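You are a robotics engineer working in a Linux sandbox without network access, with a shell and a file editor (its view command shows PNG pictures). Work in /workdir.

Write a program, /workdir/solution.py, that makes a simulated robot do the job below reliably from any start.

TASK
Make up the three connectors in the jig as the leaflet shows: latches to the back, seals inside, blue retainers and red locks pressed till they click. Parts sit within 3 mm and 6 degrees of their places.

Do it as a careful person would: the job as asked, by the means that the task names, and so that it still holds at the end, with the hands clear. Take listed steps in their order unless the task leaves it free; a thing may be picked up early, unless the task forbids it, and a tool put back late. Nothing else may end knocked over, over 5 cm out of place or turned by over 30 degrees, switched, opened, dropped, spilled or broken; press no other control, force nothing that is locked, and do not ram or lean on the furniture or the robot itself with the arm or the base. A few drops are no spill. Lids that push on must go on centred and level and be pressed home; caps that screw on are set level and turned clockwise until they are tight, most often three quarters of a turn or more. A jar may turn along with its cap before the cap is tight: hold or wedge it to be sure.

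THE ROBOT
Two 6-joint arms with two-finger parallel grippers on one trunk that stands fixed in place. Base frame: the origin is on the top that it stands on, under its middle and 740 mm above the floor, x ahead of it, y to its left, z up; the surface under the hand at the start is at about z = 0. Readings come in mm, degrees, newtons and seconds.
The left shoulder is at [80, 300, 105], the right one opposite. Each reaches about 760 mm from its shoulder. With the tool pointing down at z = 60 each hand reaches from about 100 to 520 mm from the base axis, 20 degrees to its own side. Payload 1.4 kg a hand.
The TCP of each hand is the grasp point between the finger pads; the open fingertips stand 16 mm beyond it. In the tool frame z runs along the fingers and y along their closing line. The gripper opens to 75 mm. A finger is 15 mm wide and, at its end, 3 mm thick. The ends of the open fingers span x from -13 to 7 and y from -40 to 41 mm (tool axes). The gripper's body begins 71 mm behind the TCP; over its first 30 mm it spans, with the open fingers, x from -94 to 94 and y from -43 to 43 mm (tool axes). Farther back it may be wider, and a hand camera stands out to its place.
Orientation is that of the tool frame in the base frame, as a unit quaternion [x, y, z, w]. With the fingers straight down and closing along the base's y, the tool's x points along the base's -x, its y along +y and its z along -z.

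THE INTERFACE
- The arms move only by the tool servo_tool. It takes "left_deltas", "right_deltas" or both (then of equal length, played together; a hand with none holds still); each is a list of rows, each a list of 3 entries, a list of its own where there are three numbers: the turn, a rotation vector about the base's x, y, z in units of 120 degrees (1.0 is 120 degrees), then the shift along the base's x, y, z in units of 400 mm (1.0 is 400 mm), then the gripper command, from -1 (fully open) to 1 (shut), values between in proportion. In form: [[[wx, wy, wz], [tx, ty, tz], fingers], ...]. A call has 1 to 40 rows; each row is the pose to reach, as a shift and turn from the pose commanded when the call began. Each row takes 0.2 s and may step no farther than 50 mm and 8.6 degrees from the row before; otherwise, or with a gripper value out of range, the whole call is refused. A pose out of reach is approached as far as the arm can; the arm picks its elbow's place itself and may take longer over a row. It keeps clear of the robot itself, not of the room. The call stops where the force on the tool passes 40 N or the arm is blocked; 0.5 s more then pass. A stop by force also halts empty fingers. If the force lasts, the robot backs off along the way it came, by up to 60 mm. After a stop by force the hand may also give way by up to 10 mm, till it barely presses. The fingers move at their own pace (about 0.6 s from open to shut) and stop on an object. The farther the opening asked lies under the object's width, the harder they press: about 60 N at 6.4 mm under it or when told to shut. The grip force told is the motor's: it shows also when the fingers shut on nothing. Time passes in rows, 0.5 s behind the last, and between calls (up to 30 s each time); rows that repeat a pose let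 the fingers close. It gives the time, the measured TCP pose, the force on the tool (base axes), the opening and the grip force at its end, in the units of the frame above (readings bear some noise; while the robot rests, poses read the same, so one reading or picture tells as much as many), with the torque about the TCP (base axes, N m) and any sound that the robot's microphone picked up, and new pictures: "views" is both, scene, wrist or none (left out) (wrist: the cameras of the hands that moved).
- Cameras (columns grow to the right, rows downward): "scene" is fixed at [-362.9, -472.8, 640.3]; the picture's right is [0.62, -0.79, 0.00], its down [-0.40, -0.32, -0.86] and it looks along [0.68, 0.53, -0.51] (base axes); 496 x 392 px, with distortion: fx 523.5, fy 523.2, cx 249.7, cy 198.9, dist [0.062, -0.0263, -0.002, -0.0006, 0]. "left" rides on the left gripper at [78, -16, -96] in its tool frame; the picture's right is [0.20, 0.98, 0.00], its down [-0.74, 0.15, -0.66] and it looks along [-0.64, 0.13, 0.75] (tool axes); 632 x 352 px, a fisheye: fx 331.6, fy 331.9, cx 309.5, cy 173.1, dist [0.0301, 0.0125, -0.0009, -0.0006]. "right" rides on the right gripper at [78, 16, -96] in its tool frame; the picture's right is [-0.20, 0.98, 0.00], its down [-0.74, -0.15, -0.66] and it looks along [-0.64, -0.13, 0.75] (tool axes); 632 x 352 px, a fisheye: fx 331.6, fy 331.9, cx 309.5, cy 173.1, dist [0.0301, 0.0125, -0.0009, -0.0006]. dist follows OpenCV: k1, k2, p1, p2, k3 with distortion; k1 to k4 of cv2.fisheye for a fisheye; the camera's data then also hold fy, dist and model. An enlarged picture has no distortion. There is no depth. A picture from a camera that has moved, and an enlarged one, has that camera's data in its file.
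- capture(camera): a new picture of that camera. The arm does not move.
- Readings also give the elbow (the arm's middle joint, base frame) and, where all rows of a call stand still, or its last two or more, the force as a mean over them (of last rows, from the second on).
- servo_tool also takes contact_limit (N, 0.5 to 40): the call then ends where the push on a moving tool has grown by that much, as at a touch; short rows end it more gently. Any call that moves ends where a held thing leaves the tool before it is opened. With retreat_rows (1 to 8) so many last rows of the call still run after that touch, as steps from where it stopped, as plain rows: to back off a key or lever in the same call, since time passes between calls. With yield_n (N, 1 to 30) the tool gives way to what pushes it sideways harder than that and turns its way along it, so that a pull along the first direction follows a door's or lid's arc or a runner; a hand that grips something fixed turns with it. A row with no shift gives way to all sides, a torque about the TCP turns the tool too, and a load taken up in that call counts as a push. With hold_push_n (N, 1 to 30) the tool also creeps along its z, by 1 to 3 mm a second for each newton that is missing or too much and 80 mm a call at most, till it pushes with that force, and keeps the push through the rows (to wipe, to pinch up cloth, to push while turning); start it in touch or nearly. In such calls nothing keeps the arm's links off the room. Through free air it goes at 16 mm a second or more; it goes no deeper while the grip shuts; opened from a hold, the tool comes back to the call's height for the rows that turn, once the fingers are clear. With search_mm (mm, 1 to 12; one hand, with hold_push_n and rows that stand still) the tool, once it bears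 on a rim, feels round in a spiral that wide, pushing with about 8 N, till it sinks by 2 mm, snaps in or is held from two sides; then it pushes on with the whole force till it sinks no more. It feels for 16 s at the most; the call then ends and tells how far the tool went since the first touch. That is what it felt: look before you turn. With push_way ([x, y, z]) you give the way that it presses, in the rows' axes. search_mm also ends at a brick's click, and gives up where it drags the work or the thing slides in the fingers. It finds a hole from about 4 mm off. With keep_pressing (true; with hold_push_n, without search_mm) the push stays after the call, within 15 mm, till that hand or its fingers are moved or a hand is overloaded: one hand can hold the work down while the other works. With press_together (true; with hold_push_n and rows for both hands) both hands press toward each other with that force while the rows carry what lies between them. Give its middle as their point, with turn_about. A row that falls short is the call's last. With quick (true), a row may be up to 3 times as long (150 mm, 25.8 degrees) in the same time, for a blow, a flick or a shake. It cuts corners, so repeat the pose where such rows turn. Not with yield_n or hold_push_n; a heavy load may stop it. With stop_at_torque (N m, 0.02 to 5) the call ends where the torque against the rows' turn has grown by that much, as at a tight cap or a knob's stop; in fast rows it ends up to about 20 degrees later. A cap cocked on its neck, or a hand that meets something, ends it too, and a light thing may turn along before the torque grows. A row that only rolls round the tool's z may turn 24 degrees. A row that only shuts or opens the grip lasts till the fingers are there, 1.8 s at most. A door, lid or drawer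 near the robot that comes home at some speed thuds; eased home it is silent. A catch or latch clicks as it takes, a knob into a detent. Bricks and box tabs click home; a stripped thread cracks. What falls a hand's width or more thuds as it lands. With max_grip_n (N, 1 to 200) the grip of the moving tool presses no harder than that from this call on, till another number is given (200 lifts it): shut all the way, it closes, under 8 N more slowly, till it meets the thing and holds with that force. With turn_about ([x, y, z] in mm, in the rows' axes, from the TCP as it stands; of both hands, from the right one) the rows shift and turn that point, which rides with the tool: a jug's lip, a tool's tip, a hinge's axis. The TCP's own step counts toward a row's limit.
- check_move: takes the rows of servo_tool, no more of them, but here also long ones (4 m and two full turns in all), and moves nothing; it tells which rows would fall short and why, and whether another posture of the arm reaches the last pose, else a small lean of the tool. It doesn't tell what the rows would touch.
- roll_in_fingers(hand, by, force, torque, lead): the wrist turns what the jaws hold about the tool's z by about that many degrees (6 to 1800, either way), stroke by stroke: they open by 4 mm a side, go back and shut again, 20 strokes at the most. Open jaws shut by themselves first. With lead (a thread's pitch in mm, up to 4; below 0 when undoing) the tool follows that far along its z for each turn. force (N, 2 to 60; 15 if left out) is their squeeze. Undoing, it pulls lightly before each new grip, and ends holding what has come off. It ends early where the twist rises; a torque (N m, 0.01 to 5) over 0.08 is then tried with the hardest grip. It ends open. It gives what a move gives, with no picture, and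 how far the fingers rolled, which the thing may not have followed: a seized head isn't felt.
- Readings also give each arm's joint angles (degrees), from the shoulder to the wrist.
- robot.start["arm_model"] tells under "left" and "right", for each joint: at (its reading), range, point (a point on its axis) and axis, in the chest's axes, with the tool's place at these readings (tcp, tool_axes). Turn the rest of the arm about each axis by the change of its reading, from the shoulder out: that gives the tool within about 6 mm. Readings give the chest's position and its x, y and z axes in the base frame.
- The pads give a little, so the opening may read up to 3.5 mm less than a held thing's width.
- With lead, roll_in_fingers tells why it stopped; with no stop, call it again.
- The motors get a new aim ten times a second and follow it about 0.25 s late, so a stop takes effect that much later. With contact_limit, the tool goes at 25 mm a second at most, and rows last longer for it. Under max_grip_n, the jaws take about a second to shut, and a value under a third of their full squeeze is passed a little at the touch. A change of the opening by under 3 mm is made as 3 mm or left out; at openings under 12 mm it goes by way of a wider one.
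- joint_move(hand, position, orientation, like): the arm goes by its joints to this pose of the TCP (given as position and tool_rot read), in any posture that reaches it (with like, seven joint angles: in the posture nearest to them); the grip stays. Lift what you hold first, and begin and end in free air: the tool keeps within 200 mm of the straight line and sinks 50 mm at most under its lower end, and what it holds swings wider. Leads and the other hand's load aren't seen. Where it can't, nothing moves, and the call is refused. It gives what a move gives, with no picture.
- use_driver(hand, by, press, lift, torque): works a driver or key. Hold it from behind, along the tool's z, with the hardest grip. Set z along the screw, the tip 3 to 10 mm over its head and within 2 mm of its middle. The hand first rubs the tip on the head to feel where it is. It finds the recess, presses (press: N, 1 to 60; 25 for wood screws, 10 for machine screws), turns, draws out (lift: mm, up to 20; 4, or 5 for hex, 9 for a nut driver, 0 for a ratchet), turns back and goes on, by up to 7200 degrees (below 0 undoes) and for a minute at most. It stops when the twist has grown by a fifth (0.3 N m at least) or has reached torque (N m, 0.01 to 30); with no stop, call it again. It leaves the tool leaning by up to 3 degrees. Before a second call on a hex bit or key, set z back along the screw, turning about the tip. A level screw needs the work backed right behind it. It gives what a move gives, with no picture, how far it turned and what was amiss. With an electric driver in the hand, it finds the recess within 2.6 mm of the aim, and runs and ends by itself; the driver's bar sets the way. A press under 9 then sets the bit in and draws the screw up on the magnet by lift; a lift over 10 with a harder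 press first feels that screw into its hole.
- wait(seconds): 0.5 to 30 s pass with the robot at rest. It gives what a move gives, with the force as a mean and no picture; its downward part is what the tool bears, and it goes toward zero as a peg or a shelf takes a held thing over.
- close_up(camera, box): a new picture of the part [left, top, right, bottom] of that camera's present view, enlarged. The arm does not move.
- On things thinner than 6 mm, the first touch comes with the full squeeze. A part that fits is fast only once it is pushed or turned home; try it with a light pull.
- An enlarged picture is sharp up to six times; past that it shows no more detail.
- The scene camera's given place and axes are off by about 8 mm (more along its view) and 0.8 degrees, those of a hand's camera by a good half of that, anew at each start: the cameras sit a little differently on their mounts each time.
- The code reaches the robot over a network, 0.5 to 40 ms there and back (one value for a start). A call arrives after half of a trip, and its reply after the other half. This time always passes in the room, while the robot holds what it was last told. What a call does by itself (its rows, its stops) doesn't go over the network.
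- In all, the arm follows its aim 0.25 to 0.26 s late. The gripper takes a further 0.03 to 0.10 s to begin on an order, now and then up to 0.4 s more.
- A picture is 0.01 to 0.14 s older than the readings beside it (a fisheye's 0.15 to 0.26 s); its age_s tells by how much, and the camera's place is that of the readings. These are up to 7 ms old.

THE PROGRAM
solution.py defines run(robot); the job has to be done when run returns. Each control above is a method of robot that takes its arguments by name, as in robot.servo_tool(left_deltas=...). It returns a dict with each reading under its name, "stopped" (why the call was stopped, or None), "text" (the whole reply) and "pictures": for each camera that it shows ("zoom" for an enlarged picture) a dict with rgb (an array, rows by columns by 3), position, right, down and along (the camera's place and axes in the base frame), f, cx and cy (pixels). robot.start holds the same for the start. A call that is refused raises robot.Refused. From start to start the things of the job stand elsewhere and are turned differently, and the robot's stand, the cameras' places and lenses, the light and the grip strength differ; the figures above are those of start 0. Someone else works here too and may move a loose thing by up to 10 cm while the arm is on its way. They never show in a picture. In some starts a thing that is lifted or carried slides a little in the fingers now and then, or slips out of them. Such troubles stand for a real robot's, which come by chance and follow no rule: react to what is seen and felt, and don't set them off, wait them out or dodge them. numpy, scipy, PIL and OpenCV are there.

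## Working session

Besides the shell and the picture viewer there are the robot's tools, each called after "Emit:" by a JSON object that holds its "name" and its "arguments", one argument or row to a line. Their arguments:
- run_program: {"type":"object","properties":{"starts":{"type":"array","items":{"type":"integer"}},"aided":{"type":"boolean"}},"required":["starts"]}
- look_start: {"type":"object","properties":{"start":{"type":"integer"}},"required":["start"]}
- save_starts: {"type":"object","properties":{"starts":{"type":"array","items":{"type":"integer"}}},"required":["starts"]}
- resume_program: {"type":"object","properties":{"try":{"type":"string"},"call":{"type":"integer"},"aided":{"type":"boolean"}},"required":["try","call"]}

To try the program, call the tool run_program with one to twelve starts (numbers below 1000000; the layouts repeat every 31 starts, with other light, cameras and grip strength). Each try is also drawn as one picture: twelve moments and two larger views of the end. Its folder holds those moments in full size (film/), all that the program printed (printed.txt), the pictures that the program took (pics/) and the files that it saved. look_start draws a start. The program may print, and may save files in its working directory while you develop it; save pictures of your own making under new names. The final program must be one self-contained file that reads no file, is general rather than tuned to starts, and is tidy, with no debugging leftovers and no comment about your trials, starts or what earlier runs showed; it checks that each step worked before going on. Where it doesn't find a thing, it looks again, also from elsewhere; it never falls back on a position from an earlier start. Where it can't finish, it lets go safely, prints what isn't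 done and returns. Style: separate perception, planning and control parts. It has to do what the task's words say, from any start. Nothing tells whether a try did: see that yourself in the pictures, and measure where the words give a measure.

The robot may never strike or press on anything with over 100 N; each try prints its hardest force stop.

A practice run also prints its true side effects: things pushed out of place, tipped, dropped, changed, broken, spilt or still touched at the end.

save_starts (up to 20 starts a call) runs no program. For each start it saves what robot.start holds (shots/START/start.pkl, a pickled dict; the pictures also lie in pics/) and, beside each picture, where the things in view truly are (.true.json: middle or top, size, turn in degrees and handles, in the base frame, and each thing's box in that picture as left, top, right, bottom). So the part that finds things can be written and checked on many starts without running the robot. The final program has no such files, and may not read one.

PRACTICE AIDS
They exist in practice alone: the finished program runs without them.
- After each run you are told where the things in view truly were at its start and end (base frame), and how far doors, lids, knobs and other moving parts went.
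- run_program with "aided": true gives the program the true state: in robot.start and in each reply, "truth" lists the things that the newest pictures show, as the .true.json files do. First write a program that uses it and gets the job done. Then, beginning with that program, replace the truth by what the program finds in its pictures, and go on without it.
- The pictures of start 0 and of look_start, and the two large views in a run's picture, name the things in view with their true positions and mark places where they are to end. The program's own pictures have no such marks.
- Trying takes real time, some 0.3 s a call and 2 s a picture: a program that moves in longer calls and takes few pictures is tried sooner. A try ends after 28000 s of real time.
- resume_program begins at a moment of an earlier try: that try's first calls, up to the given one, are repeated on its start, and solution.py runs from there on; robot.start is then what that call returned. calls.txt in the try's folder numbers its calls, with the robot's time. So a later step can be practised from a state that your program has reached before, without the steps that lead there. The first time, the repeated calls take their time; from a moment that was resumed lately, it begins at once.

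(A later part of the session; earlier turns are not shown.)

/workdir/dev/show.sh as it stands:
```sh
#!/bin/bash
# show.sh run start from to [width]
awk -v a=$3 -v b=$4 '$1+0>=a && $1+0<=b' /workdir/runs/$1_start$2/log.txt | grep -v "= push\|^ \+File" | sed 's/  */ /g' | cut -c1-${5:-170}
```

View /workdir/tmp/m.png

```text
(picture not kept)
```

```bash
cd /workdir; cat dev/p4_find.py dev/p3_vision.py
```

```text
def best(fits, count=1):
    return sorted(fits, key=lambda fit: -fit.score)[:count]


def find_fingers(view, opening):
    """Where the fingers truly are, in a view whose frame is the camera's given place on the hand."""
    shape = fingers_shape(opening)
    shape.middle = FINGERTIP
    rough = [sweep(view, shape, pose(unit(FINGERTIP - view.eye) * depth), 12) for depth in range(-21, 22, 3)]
    return best(refine(view, shape, fit.frame, (10, 6, 3, 3), (15, 0.6), np.eye(4)) for fit in best(rough, 3))[0]


def colour_gains(view, fingers):
    """The gains that give the fingers their known grey, and so take out a camera's colour cast."""
    inside = cv2.erode(silhouette(view, fingers.shape, fingers.frame), np.ones((9, 9), np.uint8)) > 0
    levels = np.log(view.smooth[inside] + 6)
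    gains = np.exp((0.0, 0.0, -0.07) - np.median(levels - levels[:, 1:2], axis=0))
    return gains / gains.min()


def blobs(view, colour, height, areas, hidden=None):
    """The places, on a level, of the patches of a colour whose area (square mm) is in a range."""
    mask = view.tint(colour) > 0.5
    if hidden is not None:
        mask &= ~hidden
    count, _, stats, centres = cv2.connectedComponentsWithStats(mask.astype(np.uint8))
    places = []
    for label in range(1, count):
        if stats[label, cv2.CC_STAT_AREA] >= 12 and view.rays(centres[label])[0, 2] < -0.25:
            place = view.on_level(centres[label], height)[0]
            if areas[0] < stats[label, cv2.CC_STAT_AREA] / view.scale(place) ** 2 < areas[1]:
                places.append(place)
    return places


def find_jig(view):
    """The jig in a wide view, from pairs of patches that lie as far apart as two of its nests."""
    rough = []
    for a, b in permutations(blobs(view, "slate", PLATE_TOP + NEST_RIM, (400, 3500))[:12], 2):
        for first, second in combinations(NESTS, 2):
            stretch = (second - first) / length(b - a)
            if abs(stretch - 1) < 0.2:
                rot = turn(Z, heading(b - a))
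                origin = view.eye + (a - view.eye) * stretch - rot @ (first, 0, NEST_RIM - 3)
                rough.append(sweep(view, JIG, pose(origin, rot), 10))
    fits = [refine(view, JIG, fit.frame, (12, 8, 5, 3, 3), (30, 6)) for fit in best(rough, 4)]
    return best(fits + [Fit(JIG, np.eye(4))])[0]


def track(view, shape, guess, radius, slack, depths=(0,), yaws=(0,)):
    """Find a shape near a guessed pose. Depths and yaws are further guesses to start from."""
    middle = apply(guess, shape.middle)
    rough = [sweep(view, shape, nudged(guess, unit(middle - view.eye) * depth, Z * yaw, middle), radius)
             for depth in depths for yaw in yaws]
    starts = [fit.frame for fit in best(rough, 3)] + [guess]
    return best(refine(view, shape, start, (12, 6, 3, 3), slack, guess) for start in starts)[0]


def table_map(views, points):
    """For each point on the table: 1 if a view shows bare table there, -1 if all show else, 0 if none sees it."""
    bare, seen = np.zeros(points.shape[:2], bool), np.zeros(points.shape[:2], bool)
    for view in views:
        pixels = view.project(points.reshape(-1, 3)).reshape(*points.shape[:2], 2)
        shown = view.holds(pixels) & (sample(view.behind_hand(4).astype(np.float32), pixels) == 0)
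        bare |= shown & (sample(view.tint("green"), pixels) > 0.5)
        seen |= shown
    return (2.0 * bare - seen).astype(np.float32)


def find_leaflet(views, jig, cell=3.0):
    """The leaflet behind the jig: a straight edge of its width, with bare table before and beside it."""
    template = np.zeros((int(90 / cell), int(450 / cell)), np.float32)
    front, side = int(12 / cell), int(15 / cell)
    template[:front] = 1.0
    template[front:3 * front, :side] = template[front:3 * front, -side:] = 4.0
    template[front:, side:-side] = -0.4
    template[front:2 * front, side:-side] = -1.0
    xs, ys = np.meshgrid(np.arange(-450, 450, cell), np.arange(40, 480, cell))
    grid = np.stack([xs, ys, 0 * xs], axis=-1)
    level = pose((*jig[:2, 3], 0), jig[:3, :3])
    wide = np.stack(np.meshgrid(np.arange(-660, 660, cell), np.arange(-660, 660, cell), [0.0]), axis=-1)[:, :, 0]
    chart, fits = table_map(views, apply(level, wide)), []
    for yaw in np.arange(-45, 45.1, 1.0):
        turned = sample(chart, (grid @ turn(Z, yaw).T + 660)[..., :2] / cell)
        scores = cv2.matchTemplate(turned, template, cv2.TM_CCORR) / np.abs(template).sum()
        row, column = np.unravel_index(scores.argmax(), scores.shape)
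        foot = grid[row + front, column + template.shape[1] // 2]
        fits.append(Fit(LEAFLET, level @ pose(rot=turn(Z, yaw)) @ pose(foot, turn(X, -LEAFLET_LEAN)), scores.max()))
    return best(fits)[0]


def find_walls(views, jig, bases, cell=6.0):
    """Blocks, in the jig's frame, beyond the table's back and its ends: walls may stand there."""
    steps = np.arange(-720, 720, cell)
    grid = np.stack(np.meshgrid(steps, steps, [-PLATE_TOP]), axis=-1)[:, :, 0]
    bare = grid[cv2.erode((table_map(views, apply(jig, grid)) > 0).astype(np.uint8), np.ones((5, 5), np.uint8)) > 0]
    walls = []
    for way in (-X, X, Y):
        edge = np.percentile(bare @ way, 99.7)
        if edge < 690 and edge > (apply(inverse(jig), bases) @ way).max() + 300:
            walls.append(way * (edge + 1000) + np.array([[-1000.0], [1000.0]]))
    return walls


def resting(shape, rot, place, floor=0.0):
    """The pose of a shape that touches a level, turned so, with its middle over a place."""
    frame = pose(rot=rot)
    return pose((*(place - apply(frame, shape.middle))[:2], floor - apply(frame, shape.points)[:, 2].min()), rot)


def lies_flat(shape, frame):
    return frame[2, :3] @ upward(frame) > 0.995 and apply(frame, shape.points)[:, 2].min() < 3.0


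def identify(view, kind, place, sizes, floor=0.0, leaning=False):
    """The part of a kind that lies about a place, on a level: on its usual face, or else in any attitude."""
    usual = turn(X, 90 if kind == "lock" else 0)
    attitudes, yaws = [usual], range(0, 180 if kind in ("seal", "retainer") else 360, 10)
    if leaning:
        tumbles = (X, 0), (X, 90), (X, -90), (X, 180), (Y, 90), (Y, -90)
        leans = [(turn(Z, way) @ X, tilt) for tilt in (15, 35) for way in range(0, 360, 45)]
        attitudes, yaws = [turn(axis, angle) @ usual for axis, angle in (*leans, *tumbles)], range(0, 360, 15)
    fits = []
    for shape in (SHAPES[kind][size] for size in sizes):
        rough = [sweep(view, shape, resting(shape, turn(Z, yaw) @ rot, place, floor), 22)
                 for rot, yaw in product(attitudes, yaws)]
        for fit in best(rough, 8 if leaning else 3):
            prior = resting(shape, fit.frame[:3, :3], apply(fit.frame, shape.middle), floor)
            slack = ((10, 10, 5), 10) if leaning else ((10, 10, 1.5), (1, 1, 10))
            fits.append(sized(view, refine(view, shape, fit.frame, (10, 6, 4, 3), slack, prior)))
    return best([fit for fit in fits if convincing(fit)] or fits)[0]


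def convincing(fit, leniency=0.0, support=25):
    return fit.score > (0.72 if fit.shape.colour == "white" else 0.85) - leniency and fit.support > support


def find_again(view, shapes, frame, radius):
    """The fits of some shapes near the pose in which the first of them was last seen."""
    on_table, free = ((8, 8, 2.5), (1.5, 1.5, 8)), ((8, 8, 6), 8)
    for slack in (on_table, free) if lies_flat(shapes[0], frame) else (free,):
        fits = [sized(view, track(view, shape, frame, radius, slack, (-3, 0, 3), (-6, 0, 6))) for shape in shapes]
        if convincing(fits[0], support=9):
            break
    return fits


def find_held(view, part, guess, swings):
    """A part's pose between the fingers, or None. The view is posed in the hand's frame.

    Swings are angles by which the part may well have turned between the pads.
    """
    def turned(angle):
        return nudged(guess, spin=angle * Y, about=apply(guess, LOCK_HEAD) if part[0] == "lock" else PINCH)

    shape = shape_of(part)
    fit = best(track(view, shape, turned(angle), 6, ((2, 0.7, 2), (1.5, 6, 1.5))) for angle in swings)[0]
    if not convincing(fit, support=12):
        fit = best([fit] + [track(view, shape, turned(angle), 10, ((6, 2, 6), (4, 12, 4)), (-4, 0, 4))
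                            for angle in range(-60, 61, 12)])[0]
    return fit.frame if convincing(fit, 0.2) or convincing(fit, support=12) else None


def find_seated(view, part, seat):
    """The pose of a part that stands in its seat at any depth, or None. One that is cocked has to be well in."""
    shape = shape_of(part)
    level = [nudged(seat, gap * Z) for gap in np.arange(0, DEPTHS[part[0]] + 1)]
    fit = best(refine(view, shape, start, (6, 3, 3), ((0.3, 0.3, 5), 1.0)) for start in level)[0]
    if fit.score >= 0.65:
        return fit.frame
    cocked = [nudged(start, spin=tilt * start[:3, 0], about=apply(start, shape.middle))
              for start in level[::2] for tilt in (-16, 0, 16)]
    fit = best(refine(view, shape, start, (10, 6, 3, 3), ((1, 1, 5), (8, 5, 2))) for start in cocked)[0]
    sticks_out = fit.frame[2, 2] < 0.985 and apply(inverse(seat) @ fit.frame, shape.points)[:, 2].max() > 20
    return fit.frame if convincing(fit, 0.05) and not sticks_out else None


def bare_spots(views, jig, cell=5.0):
    """Places about the jig where the views show nothing but table within 40 mm."""
    xs, ys = np.meshgrid(np.arange(-400, 400, cell), np.arange(-250, 150, cell))
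    grid = apply(pose((*jig[:2, 3], 0), jig[:3, :3]), np.stack([xs, ys, 0 * xs], axis=-1))
    bare = cv2.distanceTransform(np.pad(table_map(views, grid) > 0, 1).astype(np.uint8), cv2.DIST_L2, 5)[1:-1, 1:-1]
    return list(grid[::6, ::6][bare[::6, ::6] * cell > 40])


# ====================================================================================== perception

class View:
    """A picture with its camera. The frame is the camera's pose: x right, y down, z along.

    Blockers are things (shape, pose, margin) that may hide others; the fingers come first.
    """

    def __init__(self, picture, gains=1.0):
        self.rgb = np.minimum(picture["rgb"] * gains, 255).astype(np.float32)
        axes = np.array([picture["right"], picture["down"], picture["along"]], float).T
        self.frame = pose(picture["position"], Rotation.from_matrix(axes).as_matrix())
        self.focal = np.array([picture["f"], picture.get("fy", picture["f"])])
        self.centre = np.array([picture["cx"], picture["cy"]])
        self.model, self.dist = picture.get("model"), np.array(picture.get("dist", ()), float)
        self.size = np.array(self.rgb.shape[1::-1])
        self.smooth = cv2.GaussianBlur(self.rgb, (0, 0), 0.9)
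        self.joints, self.blockers, self.cache = None, [], {}

    @property
    def eye(self):
        return self.frame[:3, 3]

    def project(self, points):
        local = apply(inverse(self.frame), np.atleast_2d(points))
        flat = local[:, :2] / np.maximum(local[:, 2:], 1e-3)
        k = self.dist
        if self.model == "fisheye":
            angle = np.arctan2(np.linalg.norm(local[:, :2], axis=1), local[:, 2]).clip(0, 1.6)[:, None]
            flat = unit(local[:, :2]) * angle * (1 + sum(k[i] * angle ** (2 * i + 2) for i in range(4)))
        elif self.model:
            x, y = flat.T
            r2 = np.minimum(x * x + y * y, 1.5)
            gain = 1 + k[0] * r2 + k[1] * r2 ** 2 + k[4] * r2 ** 3
            flat = np.c_[x * gain + 2 * k[2] * x * y + k[3] * (r2 + 2 * x * x),
                         y * gain + 2 * k[3] * x * y + k[2] * (r2 + 2 * y * y)]
        return flat * self.focal + self.centre

    def rays(self, pixels):
        flat = (np.atleast_2d(pixels).astype(float) - self.centre) / self.focal
        if self.model:
            undo = cv2.fisheye.undistortPoints if self.model == "fisheye" else cv2.undistortPoints
            flat = undo(flat[:, None], np.eye(3), self.dist)[:, 0]
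        return unit(np.c_[flat, np.ones(len(flat))]) @ self.frame[:3, :3].T

    def on_level(self, pixels, height):
        rays = self.rays(pixels)
        return self.eye + rays * ((height - self.eye[2]) / np.minimum(rays[:, 2:], -1e-3))

    def holds(self, pixels, border=0):
        return ((pixels >= border) & (pixels <= self.size - 1 - border)).all(axis=-1)

    def scale(self, point):
        """Pixels to the millimetre at a point."""
        pixels = self.project([point, point + self.frame[:3, 0], point + self.frame[:3, 1]])
        return float(np.linalg.norm(pixels[1:] - pixels[0], axis=1).mean())

    def blocked(self, points):
        hidden = np.zeros(len(points), bool)
        for shape, frame, margin in self.blockers:
            back = inverse(frame)
            hidden |= shape.hides(apply(back, points), apply(back, self.eye), margin)
        return hidden

    def covered(self, grow, count=None):
        """The pixels that show the blockers, or the first few of them, and so many more around them."""
        mask = np.zeros(self.size[::-1], np.uint8)
        for shape, frame, _ in self.blockers[:count]:
            mask |= silhouette(self, shape, frame)
        return cv2.dilate(mask, np.ones((2 * grow + 1,) * 2, np.uint8)) > 0

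    def behind_hand(self, grow):
        """The covered pixels of a hand camera's wide view, with the foot of the picture, where the gripper shows."""
        hidden = self.covered(grow)
        hidden[int(0.84 * self.size[1]):] = True
        return hidden

    def tint(self, colour):
        """How much each pixel looks like the colour, from 0 to 1."""
        if colour not in self.cache:
            self.cache[colour] = likeness(self.smooth, colour)
        return self.cache[colour]


def ramp(value, zero, one):
    return np.clip((value - zero) / (one - zero), 0, 1)


def likeness(rgb, colour):
    """How much pixels look like a colour, whatever their brightness."""
    red, green, blue = np.moveaxis(np.log(rgb + 6), -1, 0)
    warm, cool, light = red - green, blue - green, rgb.max(axis=-1)
    if colour == "orange":
        share = ramp(warm, 0.15, 0.35) * ramp(cool, -0.2, -0.4)
    elif colour == "red":
        share = ramp(warm, 0.25, 0.5) * ramp(cool, -0.4, -0.2)
    elif colour == "blue":
        share = ramp(cool, 0.1, 0.22) * ramp(cool - warm, 0.2, 0.4)
    elif colour == "slate":
        share = ramp(cool, -0.06, 0.06) * ramp(cool - warm, 0.1, 0.3)
    elif colour == "green":
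        share = ramp(warm, -0.08, -0.16) * ramp(cool, 0.03, -0.04)
    elif colour == "white":
        share = ramp(warm, -0.16, -0.06) * ramp(warm, 0.35, 0.22) * ramp(cool, -0.5, -0.35) * ramp(light, 55, 90)
    else:
        share = ramp(np.abs(warm), 0.2, 0.1) * ramp(light, 110, 80)
    return share.astype(np.float32)


def sample(image, pixels):
    flat = pixels.astype(np.float32).reshape(len(pixels), -1, 2)
    values = cv2.remap(image, flat, None, cv2.INTER_LINEAR, borderMode=cv2.BORDER_REPLICATE)
    return values.reshape(pixels.shape[:-1] + image.shape[2:])


class Outline:
    """Points on the edges of a shape that a view should show, with their normals in the picture."""

    def __init__(self, view, shape, frame, step=9.0):
        eye = apply(inverse(frame), view.eye)
        spacing = step / view.scale(view.eye + view.rays(view.size / 2)[0] * length(eye - shape.middle))
        index, share = shape.samples(max(spacing, 0.5))
        local, tangent, across, shows, contour = shape.on_edges(index, share, eye)
        points = apply(frame, local)
        pixels = view.project(points)
        along = view.project(apply(frame, local + 0.1 * tangent)) - pixels
        keep = shows & view.holds(pixels, 3) & (np.linalg.norm(along, axis=1) > 0.025 * step / spacing)
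        keep[keep] = ~shape.hides(local[keep], eye) & ~view.blocked(points[keep])
        self.index, self.local, self.pixels = index[keep], local[keep], pixels[keep]
        self.along = unit(along[keep])
        normal = self.along[:, ::-1] * (1, -1)
        outward = view.project(apply(frame, self.local + 0.1 * across[keep])) - self.pixels
        self.normal = normal * np.sign((normal * outward).sum(axis=1, keepdims=True) + 1e-12)
        beyond = self.local + 0.4 * across[keep]
        beyond += unit(beyond - eye) * 2 * length(shape.high - shape.low)
        self.rim = (contour & shape.outline[index])[keep] & ~shape.hides(beyond, eye, 0.0)
        soft = ~contour[keep] & shape.soft[self.index]
        self.weight = shape.weight[self.index] * np.where(self.rim, 1.0, np.where(soft, 0.08, 0.6))

    def __len__(self):
        return len(self.index)


def edge_candidates(view, outline, colour, reach):
    """Along each normal: where the picture has edges (offsets in pixels) and how fit each one is."""
    steps = np.arange(-reach - 4, reach + 5, dtype=float)
    line = outline.pixels[:, None] + outline.normal[:, None] * steps[None, :, None]
    profile = sum(sample(view.smooth, line + outline.along[:, None] * s) for s in (-2, 0, 2)) / 3
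    slope = (profile[:, 2:] - profile[:, :-2]) / 2
    grey = slope.mean(axis=2, keepdims=True)
    strength = np.sqrt(grey[..., 0] ** 2 + 2 * ((slope - grey) ** 2).sum(axis=2))
    before, peak, after = strength[:, 2:-4], strength[:, 3:-3], strength[:, 4:-2]
    offsets = steps[4:-4] + np.clip((after - before) / (2 * (2 * peak - before - after) + 1e-6), -0.5, 0.5)
    contrast = peak / (profile[:, 4:-4].mean(axis=2) + 40)
    fitness = ((peak >= before) & (peak > after)) * ramp(contrast, 0.008, 0.05)
    like = likeness(profile, colour)
    inside, outside = like[:, 1:-7], like[:, 7:-1]
    rim = 0.1 + 0.9 * inside * (1 - 0.6 * outside)
    return offsets, fitness * np.where(outline.rim[:, None], rim, 1.0)


class Fit:
    """A shape's pose as found in a picture. Support counts its edges in view; score is the share that was found."""

    def __init__(self, shape, frame, score=0.0, support=0.0):
        self.shape, self.frame, self.score, self.support = shape, frame, score, support


def refine(view, shape, start, reach, slack, prior=None):
    """Move a shape till its edges lie on those of the picture.

    Reach tells how far, in pixels, edges are sought in each round; slack how far (mm, degrees) the prior may be off.
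    """
    prior = start if prior is None else prior
    stiffness = 1 / np.concatenate([np.broadcast_to(s, 3) for s in slack]) ** 2
    frame, score, support = start, 0.0, 0.0
    for span in reach:
        outline = Outline(view, shape, frame)
        if len(outline) <= 5:
            return Fit(shape, frame)
        offsets, fitness = edge_candidates(view, outline, shape.colour, span)
        for sigma in np.geomspace(span / 2, max(span / 6, 0.7), 5):
            pivot, points = apply(frame, shape.middle), apply(frame, outline.local)
            pixels = view.project(points)
            gaps = offsets - ((pixels - outline.pixels) * outline.normal).sum(axis=1)[:, None]
            odds = fitness * np.exp(-0.5 * (gaps / sigma) ** 2)
            total = odds.sum(axis=1)
            gap = (odds * gaps).sum(axis=1) / (total + 1e-9)
            trust = 0.15 * outline.weight * total / (total + 0.15) / sigma ** 2
            rate = np.stack([((view.project(points + 0.1 * axis) - pixels) * outline.normal).sum(axis=1)
                             for axis in np.eye(3)], axis=1) / 0.1
            jacobian = np.c_[rate, np.radians(np.cross(points - pivot, rate))]
            error = np.r_[pivot - apply(prior, shape.middle), difference(frame, prior)[1]]
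            step = np.linalg.solve(np.diag(stiffness) + jacobian.T @ (jacobian * trust[:, None]),
                                   jacobian.T @ (trust * gap) - stiffness * error)
            frame = nudged(frame, step[:3], step[3:], pivot)
        near = (fitness * np.exp(-0.5 * (gaps / 1.5) ** 2)).max(axis=1)
        support = outline.weight.sum()
        score = (outline.weight * ramp(near, 0.05, 0.3)).sum() / support
    return Fit(shape, frame, score, support)


def sized(view, fit):
    """A lock's fit, marked down where there is more red round it: a lock also fits inside a larger one."""
    if fit.shape.colour == "red":
        inner = cv2.dilate(silhouette(view, fit.shape, fit.frame), np.ones((11, 11), np.uint8))
        band = (cv2.dilate(inner, np.ones((15, 15), np.uint8)) > inner) & ~view.covered(2, 1)
        for shape, frame, _ in view.blockers:
            if shape.colour == "red":
                band &= silhouette(view, shape, frame) == 0
        fit.score -= 2 * (view.tint("red")[band] > 0.5).sum() / max(1, band.sum())
    return fit


def silhouette(view, shape, frame, shrink=1):
    mask = np.zeros(tuple(view.size[::-1] // shrink), np.uint8)
    for corners in shape.corners:
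        pixels = (view.project(apply(frame, corners)).clip(-4000, 4000) + 0.5) / shrink - 0.5
        cv2.fillConvexPoly(mask, cv2.convexHull(np.round(pixels * 8).astype(np.int32)), 1, shift=3)
    return mask


def edge_maps(view, shrink):
    """Edge strength of the reduced picture across each of eight directions."""
    if shrink not in view.cache:
        small = cv2.resize(view.smooth, tuple(view.size // shrink), interpolation=cv2.INTER_AREA)
        small = np.log(small + 25)
        small = 2.0 * small - 1.4 * small.mean(axis=2, keepdims=True)
        dx, dy = (cv2.Sobel(small, cv2.CV_32F, *order, scale=1 / 8) for order in ((1, 0), (0, 1)))
        full = np.sqrt((dx ** 2 + dy ** 2).sum(axis=2)) + 1e-6
        maps = []
        for angle in np.arange(8) * np.pi / 8:
            part = np.linalg.norm(dx * np.cos(angle) + dy * np.sin(angle), axis=2)
            strength = (ramp(full, 0.01, 0.08) * (part / full) ** 6).astype(np.float32)
            maps.append(cv2.GaussianBlur(strength, (0, 0), 0.9))
        view.cache[shrink] = maps
    return view.cache[shrink]


def sweep(view, shape, guess, radius):
    """Slide a shape across the picture, by up to radius mm, to where edges and colour fit best."""
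    middle = apply(guess, shape.middle)
    scale = view.scale(middle)
    shrink = int(np.clip(round(scale * 0.7), 1, 6))
    blockers, view.blockers = view.blockers, []
    outline = Outline(view, shape, guess, 2.5 * shrink)
    view.blockers = blockers
    if len(outline) < 10:
        return Fit(shape, guess)
    reach = int(radius * scale / shrink) + 1
    pad = reach + 4
    key = (shape.colour, shrink, pad)
    if key not in view.cache:
        tint = cv2.resize(view.tint(shape.colour), tuple(view.size // shrink), interpolation=cv2.INTER_AREA)
        view.cache[key] = [np.pad(m, pad) for m in edge_maps(view, shrink) + [tint]]
    maps = view.cache[key]

    def window(image, pixel):
        column, row = np.round(pixel).astype(int) + pad
        return image[row - reach:row + reach + 1, column - reach:column + reach + 1]

    total = np.zeros((2 * reach + 1,) * 2, np.float32)
    bins = np.round(np.arctan2(outline.normal[:, 1], outline.normal[:, 0]) * 8 / np.pi).astype(int) % 8
    for pixel, normal, direction, weight, rim in zip((outline.pixels + 0.5) / shrink - 0.5, outline.normal, bins,
                                                     outline.weight, outline.rim):
        total += weight * window(maps[direction], pixel)
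        if rim:
            total += weight * 0.5 * (window(maps[8], pixel - 2 * normal) - 0.7 * window(maps[8], pixel + 2 * normal))
    row, column = np.unravel_index(total.argmax(), total.shape)
    ray = view.rays(view.project(middle) + np.array([column - reach, row - reach]) * shrink)[0]
    shift = view.eye + ray * length(middle - view.eye) - middle
    return Fit(shape, nudged(guess, shift), float(total.max() / (outline.weight.sum() + 5)))
```

```bash
cd /workdir; dev/show.sh 038 46 411 470 170; sed -n '/^def plan_press/,/^def [a-z_]*(/p' dev/p5_plan.py; cat dev/p1b_things.py
```

```text
 411 508.7 ov98 track seal2 Fit(1.00/124 <[ 0.7 0. 22.2] yaw91.1 z[-0.01 0.01 -1. ]>)
 411 508.7 < in_hand <[ 0.7 0. 22.2] yaw91.1 z[-0.01 0.01 -1. ]> ([353.0, 405.0, 45.0], 90.0, 1) hand z [-0.01 0. -1. ]
 411 508.7 < pick <[ 0.7 0. 22.2] yaw91.1 z[-0.01 0.01 -1. ]>
 411 508.7 truth ([353.0, 405.0, 45.0], 90.0, 1) ([282.0, 70.0, 31.0], -90.0, 0)
 411 508.7 > insert left (seal, 2) <[ 0.7 0. 22.2] yaw91.1 z[-0.01 0.01 -1. ]>
 411 508.7 > carry left (seal, 2) <[ 0.7 0. 22.2] yaw91.1 z[-0.01 0.01 -1. ]> (<[273.9 71.5 48.5] yaw-89.9 z[0. 0. 1.]>, <[273.9 71.5 48.5] yaw90.1 z[0. 0. 1.]>) 24
 413 512.9 < carry 1
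 414 512.9 ov99 track seal2 Fit(1.00/112 <[ 0.6 0. 22.3] yaw91.4 z[-0.01 0.02 -1. ]>)
 414 512.9 < in_hand <[ 0.6 0. 22.3] yaw91.4 z[-0.01 0.02 -1. ]> ([275.0, 69.0, 77.0], 91.0, 2) hand z [ 0.01 0.02 -1. ]
 414 512.9 ov100 track housing2 Fit(0.96/148 <[272.4 71.4 12.5] yaw-89.8 z[-0. -0. 1.]>)
 416 518.1 = settle [ 0.2 0.44 -1.09] [0.19 0.02 0.1 ] P [273.2 71.7 63.7] F [-0.7, 0.9, 0.5] w 37.8 10.0
 417 518.1 ov101 track seal2 Fit(1.00/106 <[ 0.6 -0. 22.3] yaw91.4 z[-0.01 0.02 -1. ]>)
 417 518.1 < in_hand <[ 0.6 -0. 22.3] yaw91.4 z[-0.01 0.02 -1. ]> ([274.0, 71.0, 60.0], 91.0, 2) hand z [ 0.01 0.02 -1. ]
 417 518.1 ov102 track housing2 Fit(0.97/134 <[272.7 71.3 12.3] yaw-89.9 z[ 0. -0. 1.]>)
 418 519.9 = descend [ 0.42 -0.28 1.6 ] [ 0.08 -0.13 0.13] P [273.7 70.8 53.3] F [1.6, 0.5, 1.9] w 37.8 10.0
 420 522.2 > let_go left
 421 523.7 = set_fingers P [273.3 72. 53.4] F [1.93, 0.0, 3.32] w 49.5 0.0
 422 525.6 = lift P [271.9 73.2 89.4] F [0.1, 0.2, -2.2] w 49.5 0.2
 422 525.6 > make_fast (seal, 2)
 422 525.6 > gap_to_seat left (seal, 2)
 422 525.6 > measure_gap left (seal, 2)
 423 525.6 ov103 track housing2 Fit(0.93/251 <[272. 71.6 15.7] yaw-90.4 z[ 0. -0.1 0.99]>)
 423 525.6 < measure_gap -0.28
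 423 525.6 < gap_to_seat -0.28
 423 525.6 truth ([275.0, 68.0, 40.0], 90.0, 7) ([282.0, 69.0, 33.0], -90.0, 7)
 423 525.6 < make_fast True
 423 525.6 STATE 423
 423 525.6 > install (retainer, 2)
 423 525.6 > make_fast (retainer, 2)
 423 525.6 < make_fast False
 423 525.6 > search (retainer, 2)
 423 525.6 > survey ((retainer, 2))
 423 525.6 < search True
 423 525.6 > fetch (retainer, 2)
 423 525.6 > choose function (retainer, 2)
 423 525.6 < choose (left, G59, None)
 423 525.6 > pick left (retainer, 2)
 423 525.6 > come_over left (retainer, 2) <[122.2 29.1 26.3] yaw-130.7 z[-0.02 -0.01 -1. ]> 59.10
 424 527.8 = set_fingers P [272.1 73.1 89.6] F [0.91, -0.54, -1.61] w 58.9 0.1
 427 530.4 ov104 track retainer2 Fit(1.00/145 <[120.1 27.6 2.1] yaw139.1 z[0.01 0.01 1. ]>)
 427 530.4 < locate <[120.1 27.6 2.1] yaw139.1 z[0.01 0.01 1. ]> ([123.0, 27.0, 7.0], 139.0, 0) hand z [-0.02 -0.01 -1. ]
 427 530.4 < come_over <[120.1 27.6 2.1] yaw139.1 z[0.01 0.01 1. ]>
 428 533.1 = settle [0.33 0.01 0.02] [-0.15 0.02 0.14] P [121. 28.1 25.4] F [0.7, 0.1, 1.5] w 58.9 0.1
 429 534.6 = descend [0.34 0.08 0.24] [-0.22 -0.12 0.15] P [120.9 28. 12.4] F [0.2, -1.4, 1.1] w 58.9 0.0
 430 534.6 ov105 track retainer2 Fit(0.99/213 <[120.6 27.8 2.1] yaw139.2 z[ 0.01 -0. 1. ]>)
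 430 534.6 < locate <[120.6 27.8 2.1] yaw139.2 z[ 0.01 -0. 1. ]> ([123.0, 27.0, 7.0], 139.0, 0) hand z [-0.01 -0.01 -1. ]
 431 535.6 = relax P [120.6 28.2 12.3] F [-0.8, 2.6, -0.5] w 58.9 0.1
 432 538.2 = set_fingers P [121. 28.3 12.4] F [-0.15, 0.04, 0.06] w 44.9 40.9
 433 540.1 = lift P [120.6 29.9 52.7] F [1.4, 0.7, -2.1] w 44.9 40.5
 434 540.1 ov106 track retainer2 Fit(0.99/180 <[ 0.6 0.1 22.8] yaw90.2 z[ 0.01 -0. -1. ]>)
 434 540.1 < in_hand <[ 0.6 0.1 22.8] yaw90.2 z[ 0.01 -0. -1. ]> ([122.0, 29.0, 47.0], 139.0, 0) hand z [-0.02 -0. -1. ]
 434 540.1 < pick <[ 0.6 0.1 22.8] yaw90.2 z[ 0.01 -0. -1. ]>
 434 540.1 truth ([122.0, 29.0, 47.0], 139.0, 0) ([282.0, 69.0, 33.0], -90.0, 7)
 434 540.1 > insert left (retainer, 2) <[ 0.6 0.1 22.8] yaw90.2 z[ 0.01 -0. -1. ]>
 434 540.1 > carry left (retainer, 2) <[ 0.6 0.1 22.8] yaw90.2 z[ 0.01 -0. -1. ]> (<[273.9 71.5 48.5] yaw-89.9 z[0. 0. 1.]>, <[273.9 71.5 48.5] yaw90.1 z[0. 0. 1.]>) 24
 436 543.7 < carry 1
 437 543.7 ov107 track retainer2 Fit(0.99/153 <[ 0.6 0.1 22.7] yaw90.2 z[ 0.01 -0. -1. ]>)
 437 543.7 < in_hand <[ 0.6 0.1 22.7] yaw90.2 z[ 0.01 -0. -1. ]> ([275.0, 72.0, 79.0], 90.0, 1) hand z [-0.01 0. -1. ]
 437 543.7 ov108 track housing2 Fit(0.59/102 <[274.5 70.1 10.2] yaw-89.3 z[0. 0. 1.]>)
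 437 543.7 # TROUBLE the seat of the large retainer is not seen
 437 543.7 > recover left
 437 543.7 > clear_hand left 0
 438 545.8 = lift P [274.1 75.8 109.8] F [-3.5, 1.2, -4.4] w 44.9 41.2
 439 547.7 = set_fingers P [274.3 75.7 110.4] F [-1.3, 0.18, -2.31] w 44.9 41.2
 439 547.7 > set_down left (retainer, 2) <[ 0.6 0.1 22.7] yaw90.2 z[ 0.01 -0. -1. ]> <[204. -43.6 0. ] yaw90.0 z[-0. -0. 1.]>
 439 547.7 > carry left (retainer, 2) <[ 0.6 0.1 22.7] yaw90.2 z[ 0.01 -0. -1. ]> (<[204. -43.6 0. ] yaw90.0 z[-0. -0. 1.]>) 42.00
 441 550.7 < carry 0
 442 550.7 ov109 track retainer2 Fit(0.99/181 <[ 0.6 0.1 22.7] yaw90.2 z[ 0.01 -0. -1. ]>)
 442 550.7 < in_hand <[ 0.6 0.1 22.7] yaw90.2 z[ 0.01 -0. -1. ]> ([207.0, -44.0, 47.0], 90.0, 0) hand z [-0.01 -0.01 -1. ]
 443 552.9 = slide [-0.77 -0.98 3.49] [-0.46 -0.08 -0.05] P [204. -44.7 12.1] F [0.8, -1.1, 4.2] w 44.9 41.0
 443 552.9 > let_go left
 444 554.5 = set_fingers P [203.4 -43.9 9.1] F [-0.82, 1.97, 1.41] w 56.9 0.1
 445 556.5 = lift P [202.1 -43. 43.8] F [4.3, -5.2, -1.7] w 56.9 0.1
 446 558.0 = set_fingers P [201.7 -43.8 45.4] F [1.2, -1.18, -1.62] w 49.9 0.1
 446 558.0 > make_fast (retainer, 2)
 446 558.0 < make_fast False
 446 558.0 > search (retainer, 2)
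 446 558.0 > survey ((retainer, 2))
 446 558.0 < search True
 446 558.0 > fetch (retainer, 2)
 446 558.0 > choose function (retainer, 2)
 446 558.0 < choose (left, G59, None)
 446 558.0 > pick left (retainer, 2)
 446 558.0 > come_over left (retainer, 2) <[203.8 -44.7 23. ] yaw-180.0 z[-0. -0. -1.]> 59.10
 447 560.1 = set_fingers P [201.3 -44.1 45.6] F [1.26, -0.85, -1.69] w 58.9 0.1
 450 561.4 ov110 track retainer2 Fit(1.00/147 <[203.1 -44.1 2.7] yaw90.0 z[0. 0.01 1. ]>)
 450 561.4 < locate <[203.1 -44.1 2.7] yaw90.0 z[0. 0.01 1. ]> ([207.0, -45.0, 7.0], 90.0, 0) hand z [-0. 0.01 -1. ]
 450 561.4 < come_over <[203.1 -44.1 2.7] yaw90.0 z[0. 0.01 1. ]>
 451 564.1 = settle [ 0.29 -0.22 0.37] [-0.16 -0.11 0.1 ] P [203.9 -44.2 26.3] F [0.2, 0.9, 1.8] w 58.9 0.1
 452 565.6 = descend [-0.13 -0.74 0.8 ] [-0.16 -0.1 0.1 ] P [203.5 -44.8 13.5] F [2.2, -2.8, 2.0] w 58.9 0.1
 453 565.6 ov111 track retainer2 Fit(0.99/212 <[203.4 -44.3 1.6] yaw89.9 z[-0. 0.01 1. ]>)
 453 565.6 < locate <[203.4 -44.3 1.6] yaw89.9 z[-0. 0.01 1. ]> ([207.0, -45.0, 7.0], 90.0, 0) hand z [-0. -0.01 -1. ]
 454 567.4 = lift P [203.3 -43.8 31.2] F [0.6, -0.3, -1.8] w 58.9 0.1
 455 569.8 = settle [ 0.55 -0.01 1.07] [-0.4 0. -0.07] P [204.3 -44.1 26. ] F [0.5, 1.1, 1.7] w 58.9 0.0
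 456 571.3 = descend [ 0.04 -0.03 1.72] [-0.4 0.01 -0.07] P [203.8 -44.1 13.1] F [0.6, 0.7, 2.6] w 58.9 0.1
 457 571.3 ov112 track retainer2 Fit(1.00/213 <[203.8 -44.4 2. ] yaw90.0 z[-0.01 0.01 1. ]>)
 457 571.3 < locate <[203.8 -44.4 2. ] yaw90.0 z[-0.01 0.01 1. ]> ([207.0, -45.0, 7.0], 90.0, 0) hand z [ 0. -0.02 -1. ]
 458 572.3 = relax P [204.1 -44. 13.4] F [3.4, -4.5, 0.5] w 58.9 0.1
 459 574.6 = set_fingers P [204.2 -43.8 13.3] F [1.23, -1.95, 0.63] w 44.9 41.6
 460 576.8 = lift P [203.3 -42.2 52.3] F [0.4, 1.7, -2.0] w 44.9 42.3
 461 576.8 ov113 track retainer2 Fit(0.99/179 <[ 0.3 0.2 23.7] yaw89.7 z[ 0. -0.01 -1. ]>)
 461 576.8 < in_hand <[ 0.3 0.2 23.7] yaw89.7 z[ 0. -0.01 -1. ]> ([206.0, -43.0, 46.0], 90.0, 1) hand z [-0. -0.01 -1. ]
 461 576.8 < pick <[ 0.3 0.2 23.7] yaw89.7 z[ 0. -0.01 -1. ]>
 461 576.8 truth ([206.0, -43.0, 46.0], 90.0, 1) ([282.0, 69.0, 33.0], -90.0, 7)
 461 576.8 > insert left (retainer, 2) <[ 0.3 0.2 23.7] yaw89.7 z[ 0. -0.01 -1. ]>
 461 576.8 > carry left (retainer, 2) <[ 0.3 0.2 23.7] yaw89.7 z[ 0. -0.01 -1. ]> (<[273.9 71.5 48.5] yaw-89.9 z[0. 0. 1.]>, <[273.9 71.5 48.5] yaw90.1 z[0. 0. 1.]>) 24
 463 579.6 < carry 1
 464 579.6 ov114 track retainer2 Fit(0.99/154 <[ 0.3 0.2 23.7] yaw89.7 z[ 0. -0.01 -1. ]>)
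 464 579.6 < in_hand <[ 0.3 0.2 23.7] yaw89.7 z[ 0. -0.01 -1. ]> ([274.0, 72.0, 78.0], 90.0, 0) hand z [-0. -0.01 -1. ]
 464 579.6 ov115 track housing2 Fit(0.69/120 <[274. 69. 15.3] yaw-90.2 z[ 0. -0.02 1. ]>)
 465 582.2 = settle [0.29 0.08 1.05] [-0.25 -0.38 -0.12] P [274.9 68.1 70. ] F [0.9, -0.2, 1.2] w 44.9 42.0
 466 582.2 ov116 track retainer2 Fit(0.99/149 <[ 0.4 0.2 23.7] yaw89.7 z[-0. -0.01 -1. ]>)
 466 582.2 < in_hand <[ 0.4 0.2 23.7] yaw89.7 z[-0. -0.01 -1. ]> ([277.0, 67.0, 66.0], 90.0, 1) hand z [ 0. 0. -1.]
 466 582.2 ov117 track housing2 Fit(0.52/86 <[274.9 68.9 12.2] yaw-90.4 z[ 0. -0.01 1. ]>)
 466 582.2 # TROUBLE the seat of the large retainer is not seen
 466 582.2 > recover left
 466 582.2 > clear_hand left 0
 467 584.2 = lift P [273.3 69.4 96.9] F [0.6, 0.2, -4.3] w 44.9 41.9
 468 586.1 = set_fingers P [273.4 69.2 96.9] F [0.67, 0.22, -2.36] w 44.9 41.4
 468 586.1 > set_down left (retainer, 2) <[ 0.4 0.2 23.7] yaw89.7 z[-0. -0.01 -1. ]> <[204. -43.6 0. ] yaw89.7 z[ 0. -0. 1.]>
 468 586.1 > carry left (retainer, 2) <[ 0.4 0.2 23.7] yaw89.7 z[-0. -0.01 -1. ]> (<[204. -43.6 0. ] yaw89.7 z[ 0. -0. 1.]>) 42.00
 470 588.9 < carry 0
def plan_press(scene, part, access, hand):
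    """The pose in which the shut fingers rest on a seated part (a cocked one: on its high side), and their point."""
    def cost(goal):
        return access.discomfort(nudged(goal, 12 * Z), 0) + 0.05 * length(difference(goal, hand)[1])

    seat = scene.seat(part)
    top = apply(seat, shape_of(part).high * Z) - 9 * scene.parts.get(part, seat)[:3, 2] * (1, 1, 0)
    tip, step = (np.array([-1.0, 0, 16]), 180) if part[0] == "seal" else (np.array([1.3, 0, 16]), 90)
    rots = [turn(Z, heading(seat[:3, 0]) + yaw) @ DOWN for yaw in range(0, 360, step)]
    return min((pose(top - rot @ tip, rot) for rot in rots), key=cost), tip


SIZES = ("small", "medium", "large")
NESTS = (-75.0, 0.0, 85.0)      # the places of the nests along the jig
PLATE_TOP, PLATE_FRONT, PLATE_BACK, NEST_RIM = 12.0, -44.9, 34.3, 13.0
HOUSING_FLOOR, HOUSING_RIM, LATCH_Y = 20.0, 36.0, 18.0
PLUG, TONGUE = 5.5, 12.9        # the lengths by which a retainer and a lock enter the housing
LOCK_HEAD = np.array([0, 0, TONGUE + 7.55])


def hole_pattern(size):
    return 2 + 2 * size, ((14 + 10 * size) / (2 + 2 * size), 6.6)


def housing_shape(size, capped=False):
    """The origin is under the foot; x runs along the housing and y toward its latch. Capped, it wears its retainer."""
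    shape, wide, slot = Shape("white"), 26.0 + 10 * size, 8.8 + 2.2 * size
    shape.loft([(wide - 5.4, 14.2, 0), (wide - 3.6, 16, 0.9), (wide - 3.6, 16, 12.5)])
    shape.socket(0, (wide, 22), (wide - 6, 16), 12.5, HOUSING_FLOOR, HOUSING_RIM, 1.0)
    shape.socket(LATCH_Y, (slot + 6.4, 14), (slot, 4), 12.5, HOUSING_FLOOR, HOUSING_RIM, 1.0, skip=((1, -1),))
    shape.holes(*hole_pattern(size), 1.8, HOUSING_RIM + 9 if capped else HOUSING_FLOOR + 0.1)
    if capped:
        shape.box((0, 0, HOUSING_RIM + 4.5), (wide, 22, 9), 1.5, outline=False)
    return shape.finish()


def seal_shape(size):
    """The origin is under the middle."""
    shape, wide = Shape("orange"), 19.3 + 10 * size
    shape.loft([(wide - 2.2, 13, 0), (wide, 15.2, 1), (wide, 15.2, 9), (wide - 2, 13.2, 10.1)])
    shape.holes(*hole_pattern(size), 1.13, 10.1)
    return shape.finish()


def retainer_shape(size):
    """The origin is under the middle of the plug."""
    shape, wide = Shape("blue"), 26.0 + 10 * size
    shape.box((0, 0, PLUG + 4.5), (wide, 22, 9), 1.5)
    shape.loft([(wide - 8.4, 13.6, 0), (wide - 6.8, 15.2, 0.8), (wide - 6.8, 15.2, PLUG)])
    shape.holes(*hole_pattern(size), 1.8, PLUG + 9)
    return shape.finish()


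def lock_shape(size):
    """The origin is at the end of the tongue; z runs toward the head."""
    shape, tongue = Shape("red"), 8.2 + 2.2 * size
    shape.box(LOCK_HEAD, (tongue + 6, 9.1, 15.1), 1.3)
    shape.box((0, 0, TONGUE / 2), (tongue, 3.5, TONGUE), 0.7, skip=((2, 1),))
    return shape.finish()


def jig_shape():
    """The origin is on the plate in the middle nest; x runs toward the large nest and y to the back."""
    shape = Shape("slate")
    for size, x in enumerate(NESTS):
        shape.socket(0, (34.7 + 10 * size, 34.6), (22.85 + 10 * size, 16.85), 0, 0, NEST_RIM, 1.0, x=x)
        shape.slab((x - 5, -17.3, NEST_RIM), (x + 5, -12.3, NEST_RIM + 4))
    shape.box((4.75, -5.3, -PLATE_TOP / 2), (259.5, 79.2, PLATE_TOP), 0.3, skip=((2, -1),), weight=0.5, outline=False)
    ears = [(5, 0, 306, 24, 4), (-137, 0, 9, 9, 8), (147, 0, 9, 9, 8)]
    rack = [(94.5, 84.6, 148, 31.5, 4)] + [(45 + 50 * size, 84.6, 21.8 + 2.2 * size, 14.7, 18) for size in range(3)]
    for x, y, width, depth, height in ears + rack:
        shape.slab((x - width / 2, y - depth / 2, -PLATE_TOP), (x + width / 2, y + depth / 2, height - PLATE_TOP))
    shape.finish().middle = np.array([5.0, 0.0, 5.0])
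    return shape


def leaflet_shape():
    """A board that leans back. The origin is under the middle of its lower edge; z runs up its face."""
    shape = Shape("white")
    for x, z in product(np.arange(-210, 210, 70), np.arange(0, 306, 51)):
        shape.slab((x, 0, z), (x + 70, 6, z + 51))
    return shape.finish()


def fingers_shape(opening):
    """Both fingers in the hand's frame, with the edges of their ends."""
    shape = Shape("dark")
    sections = ((15.2, -4.5, 2.5), (2, -16.5, 4.9), (-11, -25, 7.1), (-36, -42, 18.5), (-62, -80, 29.0))
    for side in (-1, 1):
        def at(x, y, z):
            return np.array([x, side * (opening / 2 + y), z])
        for pair in zip(sections, sections[1:]):
            shape.solid([at(x, y, z) for z, far, thick in pair for x in (far, 6.9) for y in (0.1, thick)])
        shape.edge(at(7, 2.85, 14.6), at(7, 7.3, -11), X, side * Y)
        shape.edge(at(7, 2.2, 15.8), at(7, 1.3, 15.9), X, Z, weight=10.0)
        shape.edge(at(-6.3, 0, 14), at(-16.5, 0, 2), -side * Y, unit(Z * 0.85 - X), weight=0.3)
    return shape.finish()


SHAPES = {kind: [build(size) for size in range(3)] for kind, build in
          (("housing", housing_shape), ("seal", seal_shape), ("retainer", retainer_shape), ("lock", lock_shape))}
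CAPPED = [housing_shape(size, capped=True) for size in range(3)]
JIG, LEAFLET = jig_shape(), leaflet_shape()
LEAFLET_LEAN = 30.0

# How deep each kind of part goes into its seat, and the middle of its stoutest piece.
DEPTHS = {"housing": NEST_RIM - 0.5, "seal": HOUSING_RIM - HOUSING_FLOOR, "retainer": PLUG, "lock": TONGUE}
CORES = {"housing": 24.0 * Z, "seal": 5.0 * Z, "retainer": 10.0 * Z, "lock": LOCK_HEAD}

# Boxes (two corners) round the robot's stand and round the foot of an arm.
ROBOT_STAND = np.array([[(-58, -48, 0), (38, 48, 95)], [(-185, -30, 440), (-115, 30, 750)]]
                       + [[(-0.4 * z - 15, -26, z), (-0.4 * z + 60, 26, z + 60)] for z in range(90, 440, 60)], float)
ARM_FOOT = np.array([[(-40, -28, 0), (40, 28, 140)], [(-28, -40, 0), (28, 40, 140)],
                     [(-37, -101, 0), (37, 101, 10)]], float)

# Rods (two ends and a radius): the left hand, and the room that the robot keeps free round its own body.
FINGER_RODS = np.array([(8, 2, 13, 6, 6, -11, -1), (3, 3, -12, 3, 21, -59, 4), (-5, 3, 13, -26, 5, -11, 0),
                        (-25, 5, -13, -75, 23, -63, 4), (-2, 14, -67, -86, 14, -62, 11)], float)
PALM_RODS = np.array([(-12, 18, -81, -76, 22, -76, 19), (-12, -18, -81, -76, -22, -76, 19),
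                      (0, -27, -71, -6, 35, -80, 9), (-13, -10, -115, 81, -9, -124, 5),
                      (79, -17, -106, 85, -17, -113, 14), (-41, 0, -103, -48, 0, -190, 29)], float)
FOOT_RODS = np.array([(25, -81, 46, 23, 82, 46, 21), (7, -93, 45, 5, 93, 45, 24),
                      (-24, -84, 45, -17, 87, 44, 24)], float)
SHOULDER_RODS = np.array([(2, 0, 76, 26, 0, 104, 45)], float)
UPPER_ARM_RODS = np.array([(-3, -27, 1, -3, 27, 1, 30), (9, 0, 28, -36, 0, 236, 41)], float)
STAND_RODS = np.array([(-7, 0, 0, -4, 0, 78, 39), (10, 0, 72, -122, 0, 459, 19), (38, -20, 38, 38, 20, 38, 17),
                       (17, 34, 37, -19, 41, 31, 21), (17, -34, 37, -19, -41, 31, 21)], float)


def shape_of(part):
    """A part is named by its kind and its size."""
    return SHAPES[part[0]][part[1]]


def name_of(part):
    return f"{SIZES[part[1]]} {part[0]}"


def seat_in_receiver(part):
    """Where a part belongs in the jig's frame (a housing) or in its housing's frame."""
    kind, size = part
    return pose({"housing": (NESTS[size], 0, 0.5), "seal": (0, 0, HOUSING_FLOOR),
                 "retainer": (0, 0, HOUSING_RIM - PLUG), "lock": (0, LATCH_Y, HOUSING_RIM - TONGUE)}[kind])
```

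```bash
cd /workdir; for f in runs/03[3-8]_start*/log.txt; do grep -H " truth " $f | sed 's/  */ /g' | python3 -c "
import sys,re
for l in sys.stdin:
    for m in re.finditer(r'\(\[([-\d.]+), ([-\d.]+), ([-\d.]+)\], ([-\d.]+), (\d+)\)',l):
        x,y,z,yaw,t=map(float,m.groups())
        if 29<z<36 and t>=2 and abs(yaw+90)<25: print(l.strip()[:160]); break
"; done | head -40
```

```text
runs/037_start43/log.txt: 547 804.3 truth ([275.0, 353.0, 39.0], -91.0, 6) ([282.0, 354.0, 32.0], -90.0, 6)
runs/037_start43/log.txt: 581 854.8 truth ([134.0, 416.0, 49.0], -164.0, 0) ([282.0, 354.0, 32.0], -90.0, 6)
runs/037_start43/log.txt: 599 880.6 truth ([173.0, 485.0, 47.0], -163.0, 1) ([282.0, 354.0, 32.0], -90.0, 6)
runs/038_start38/log.txt: 379 508.9 truth ([275.0, 353.0, 39.0], -91.0, 6) ([282.0, 354.0, 32.0], -90.0, 6)
runs/038_start38/log.txt: 413 554.0 truth ([130.0, 136.0, 48.0], -138.0, 0) ([282.0, 354.0, 32.0], -90.0, 6)
runs/038_start46/log.txt: 225 264.7 truth ([282.0, 154.0, 32.0], -90.0, 6)
runs/038_start46/log.txt: 322 360.6 truth ([282.0, 154.0, 32.0], -90.0, 6)
runs/038_start46/log.txt: 359 427.4 truth ([282.0, 154.0, 32.0], -90.0, 6)
runs/038_start46/log.txt: 423 525.6 truth ([275.0, 68.0, 40.0], 90.0, 7) ([282.0, 69.0, 33.0], -90.0, 7)
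runs/038_start46/log.txt: 434 540.1 truth ([122.0, 29.0, 47.0], 139.0, 0) ([282.0, 69.0, 33.0], -90.0, 7)
runs/038_start46/log.txt: 461 576.8 truth ([206.0, -43.0, 46.0], 90.0, 1) ([282.0, 69.0, 33.0], -90.0, 7)
runs/038_start46/log.txt: 487 619.4 truth ([206.0, -45.0, 45.0], 89.0, 1) ([282.0, 69.0, 33.0], -90.0, 7)
runs/038_start46/log.txt: 581 733.9 truth ([205.0, -47.0, 46.0], 90.0, 1) ([282.0, 69.0, 33.0], -90.0, 7)
runs/038_start46/log.txt: 610 784.4 truth ([234.0, -46.0, 47.0], -119.0, 1) ([282.0, 69.0, 33.0], -90.0, 7)
```

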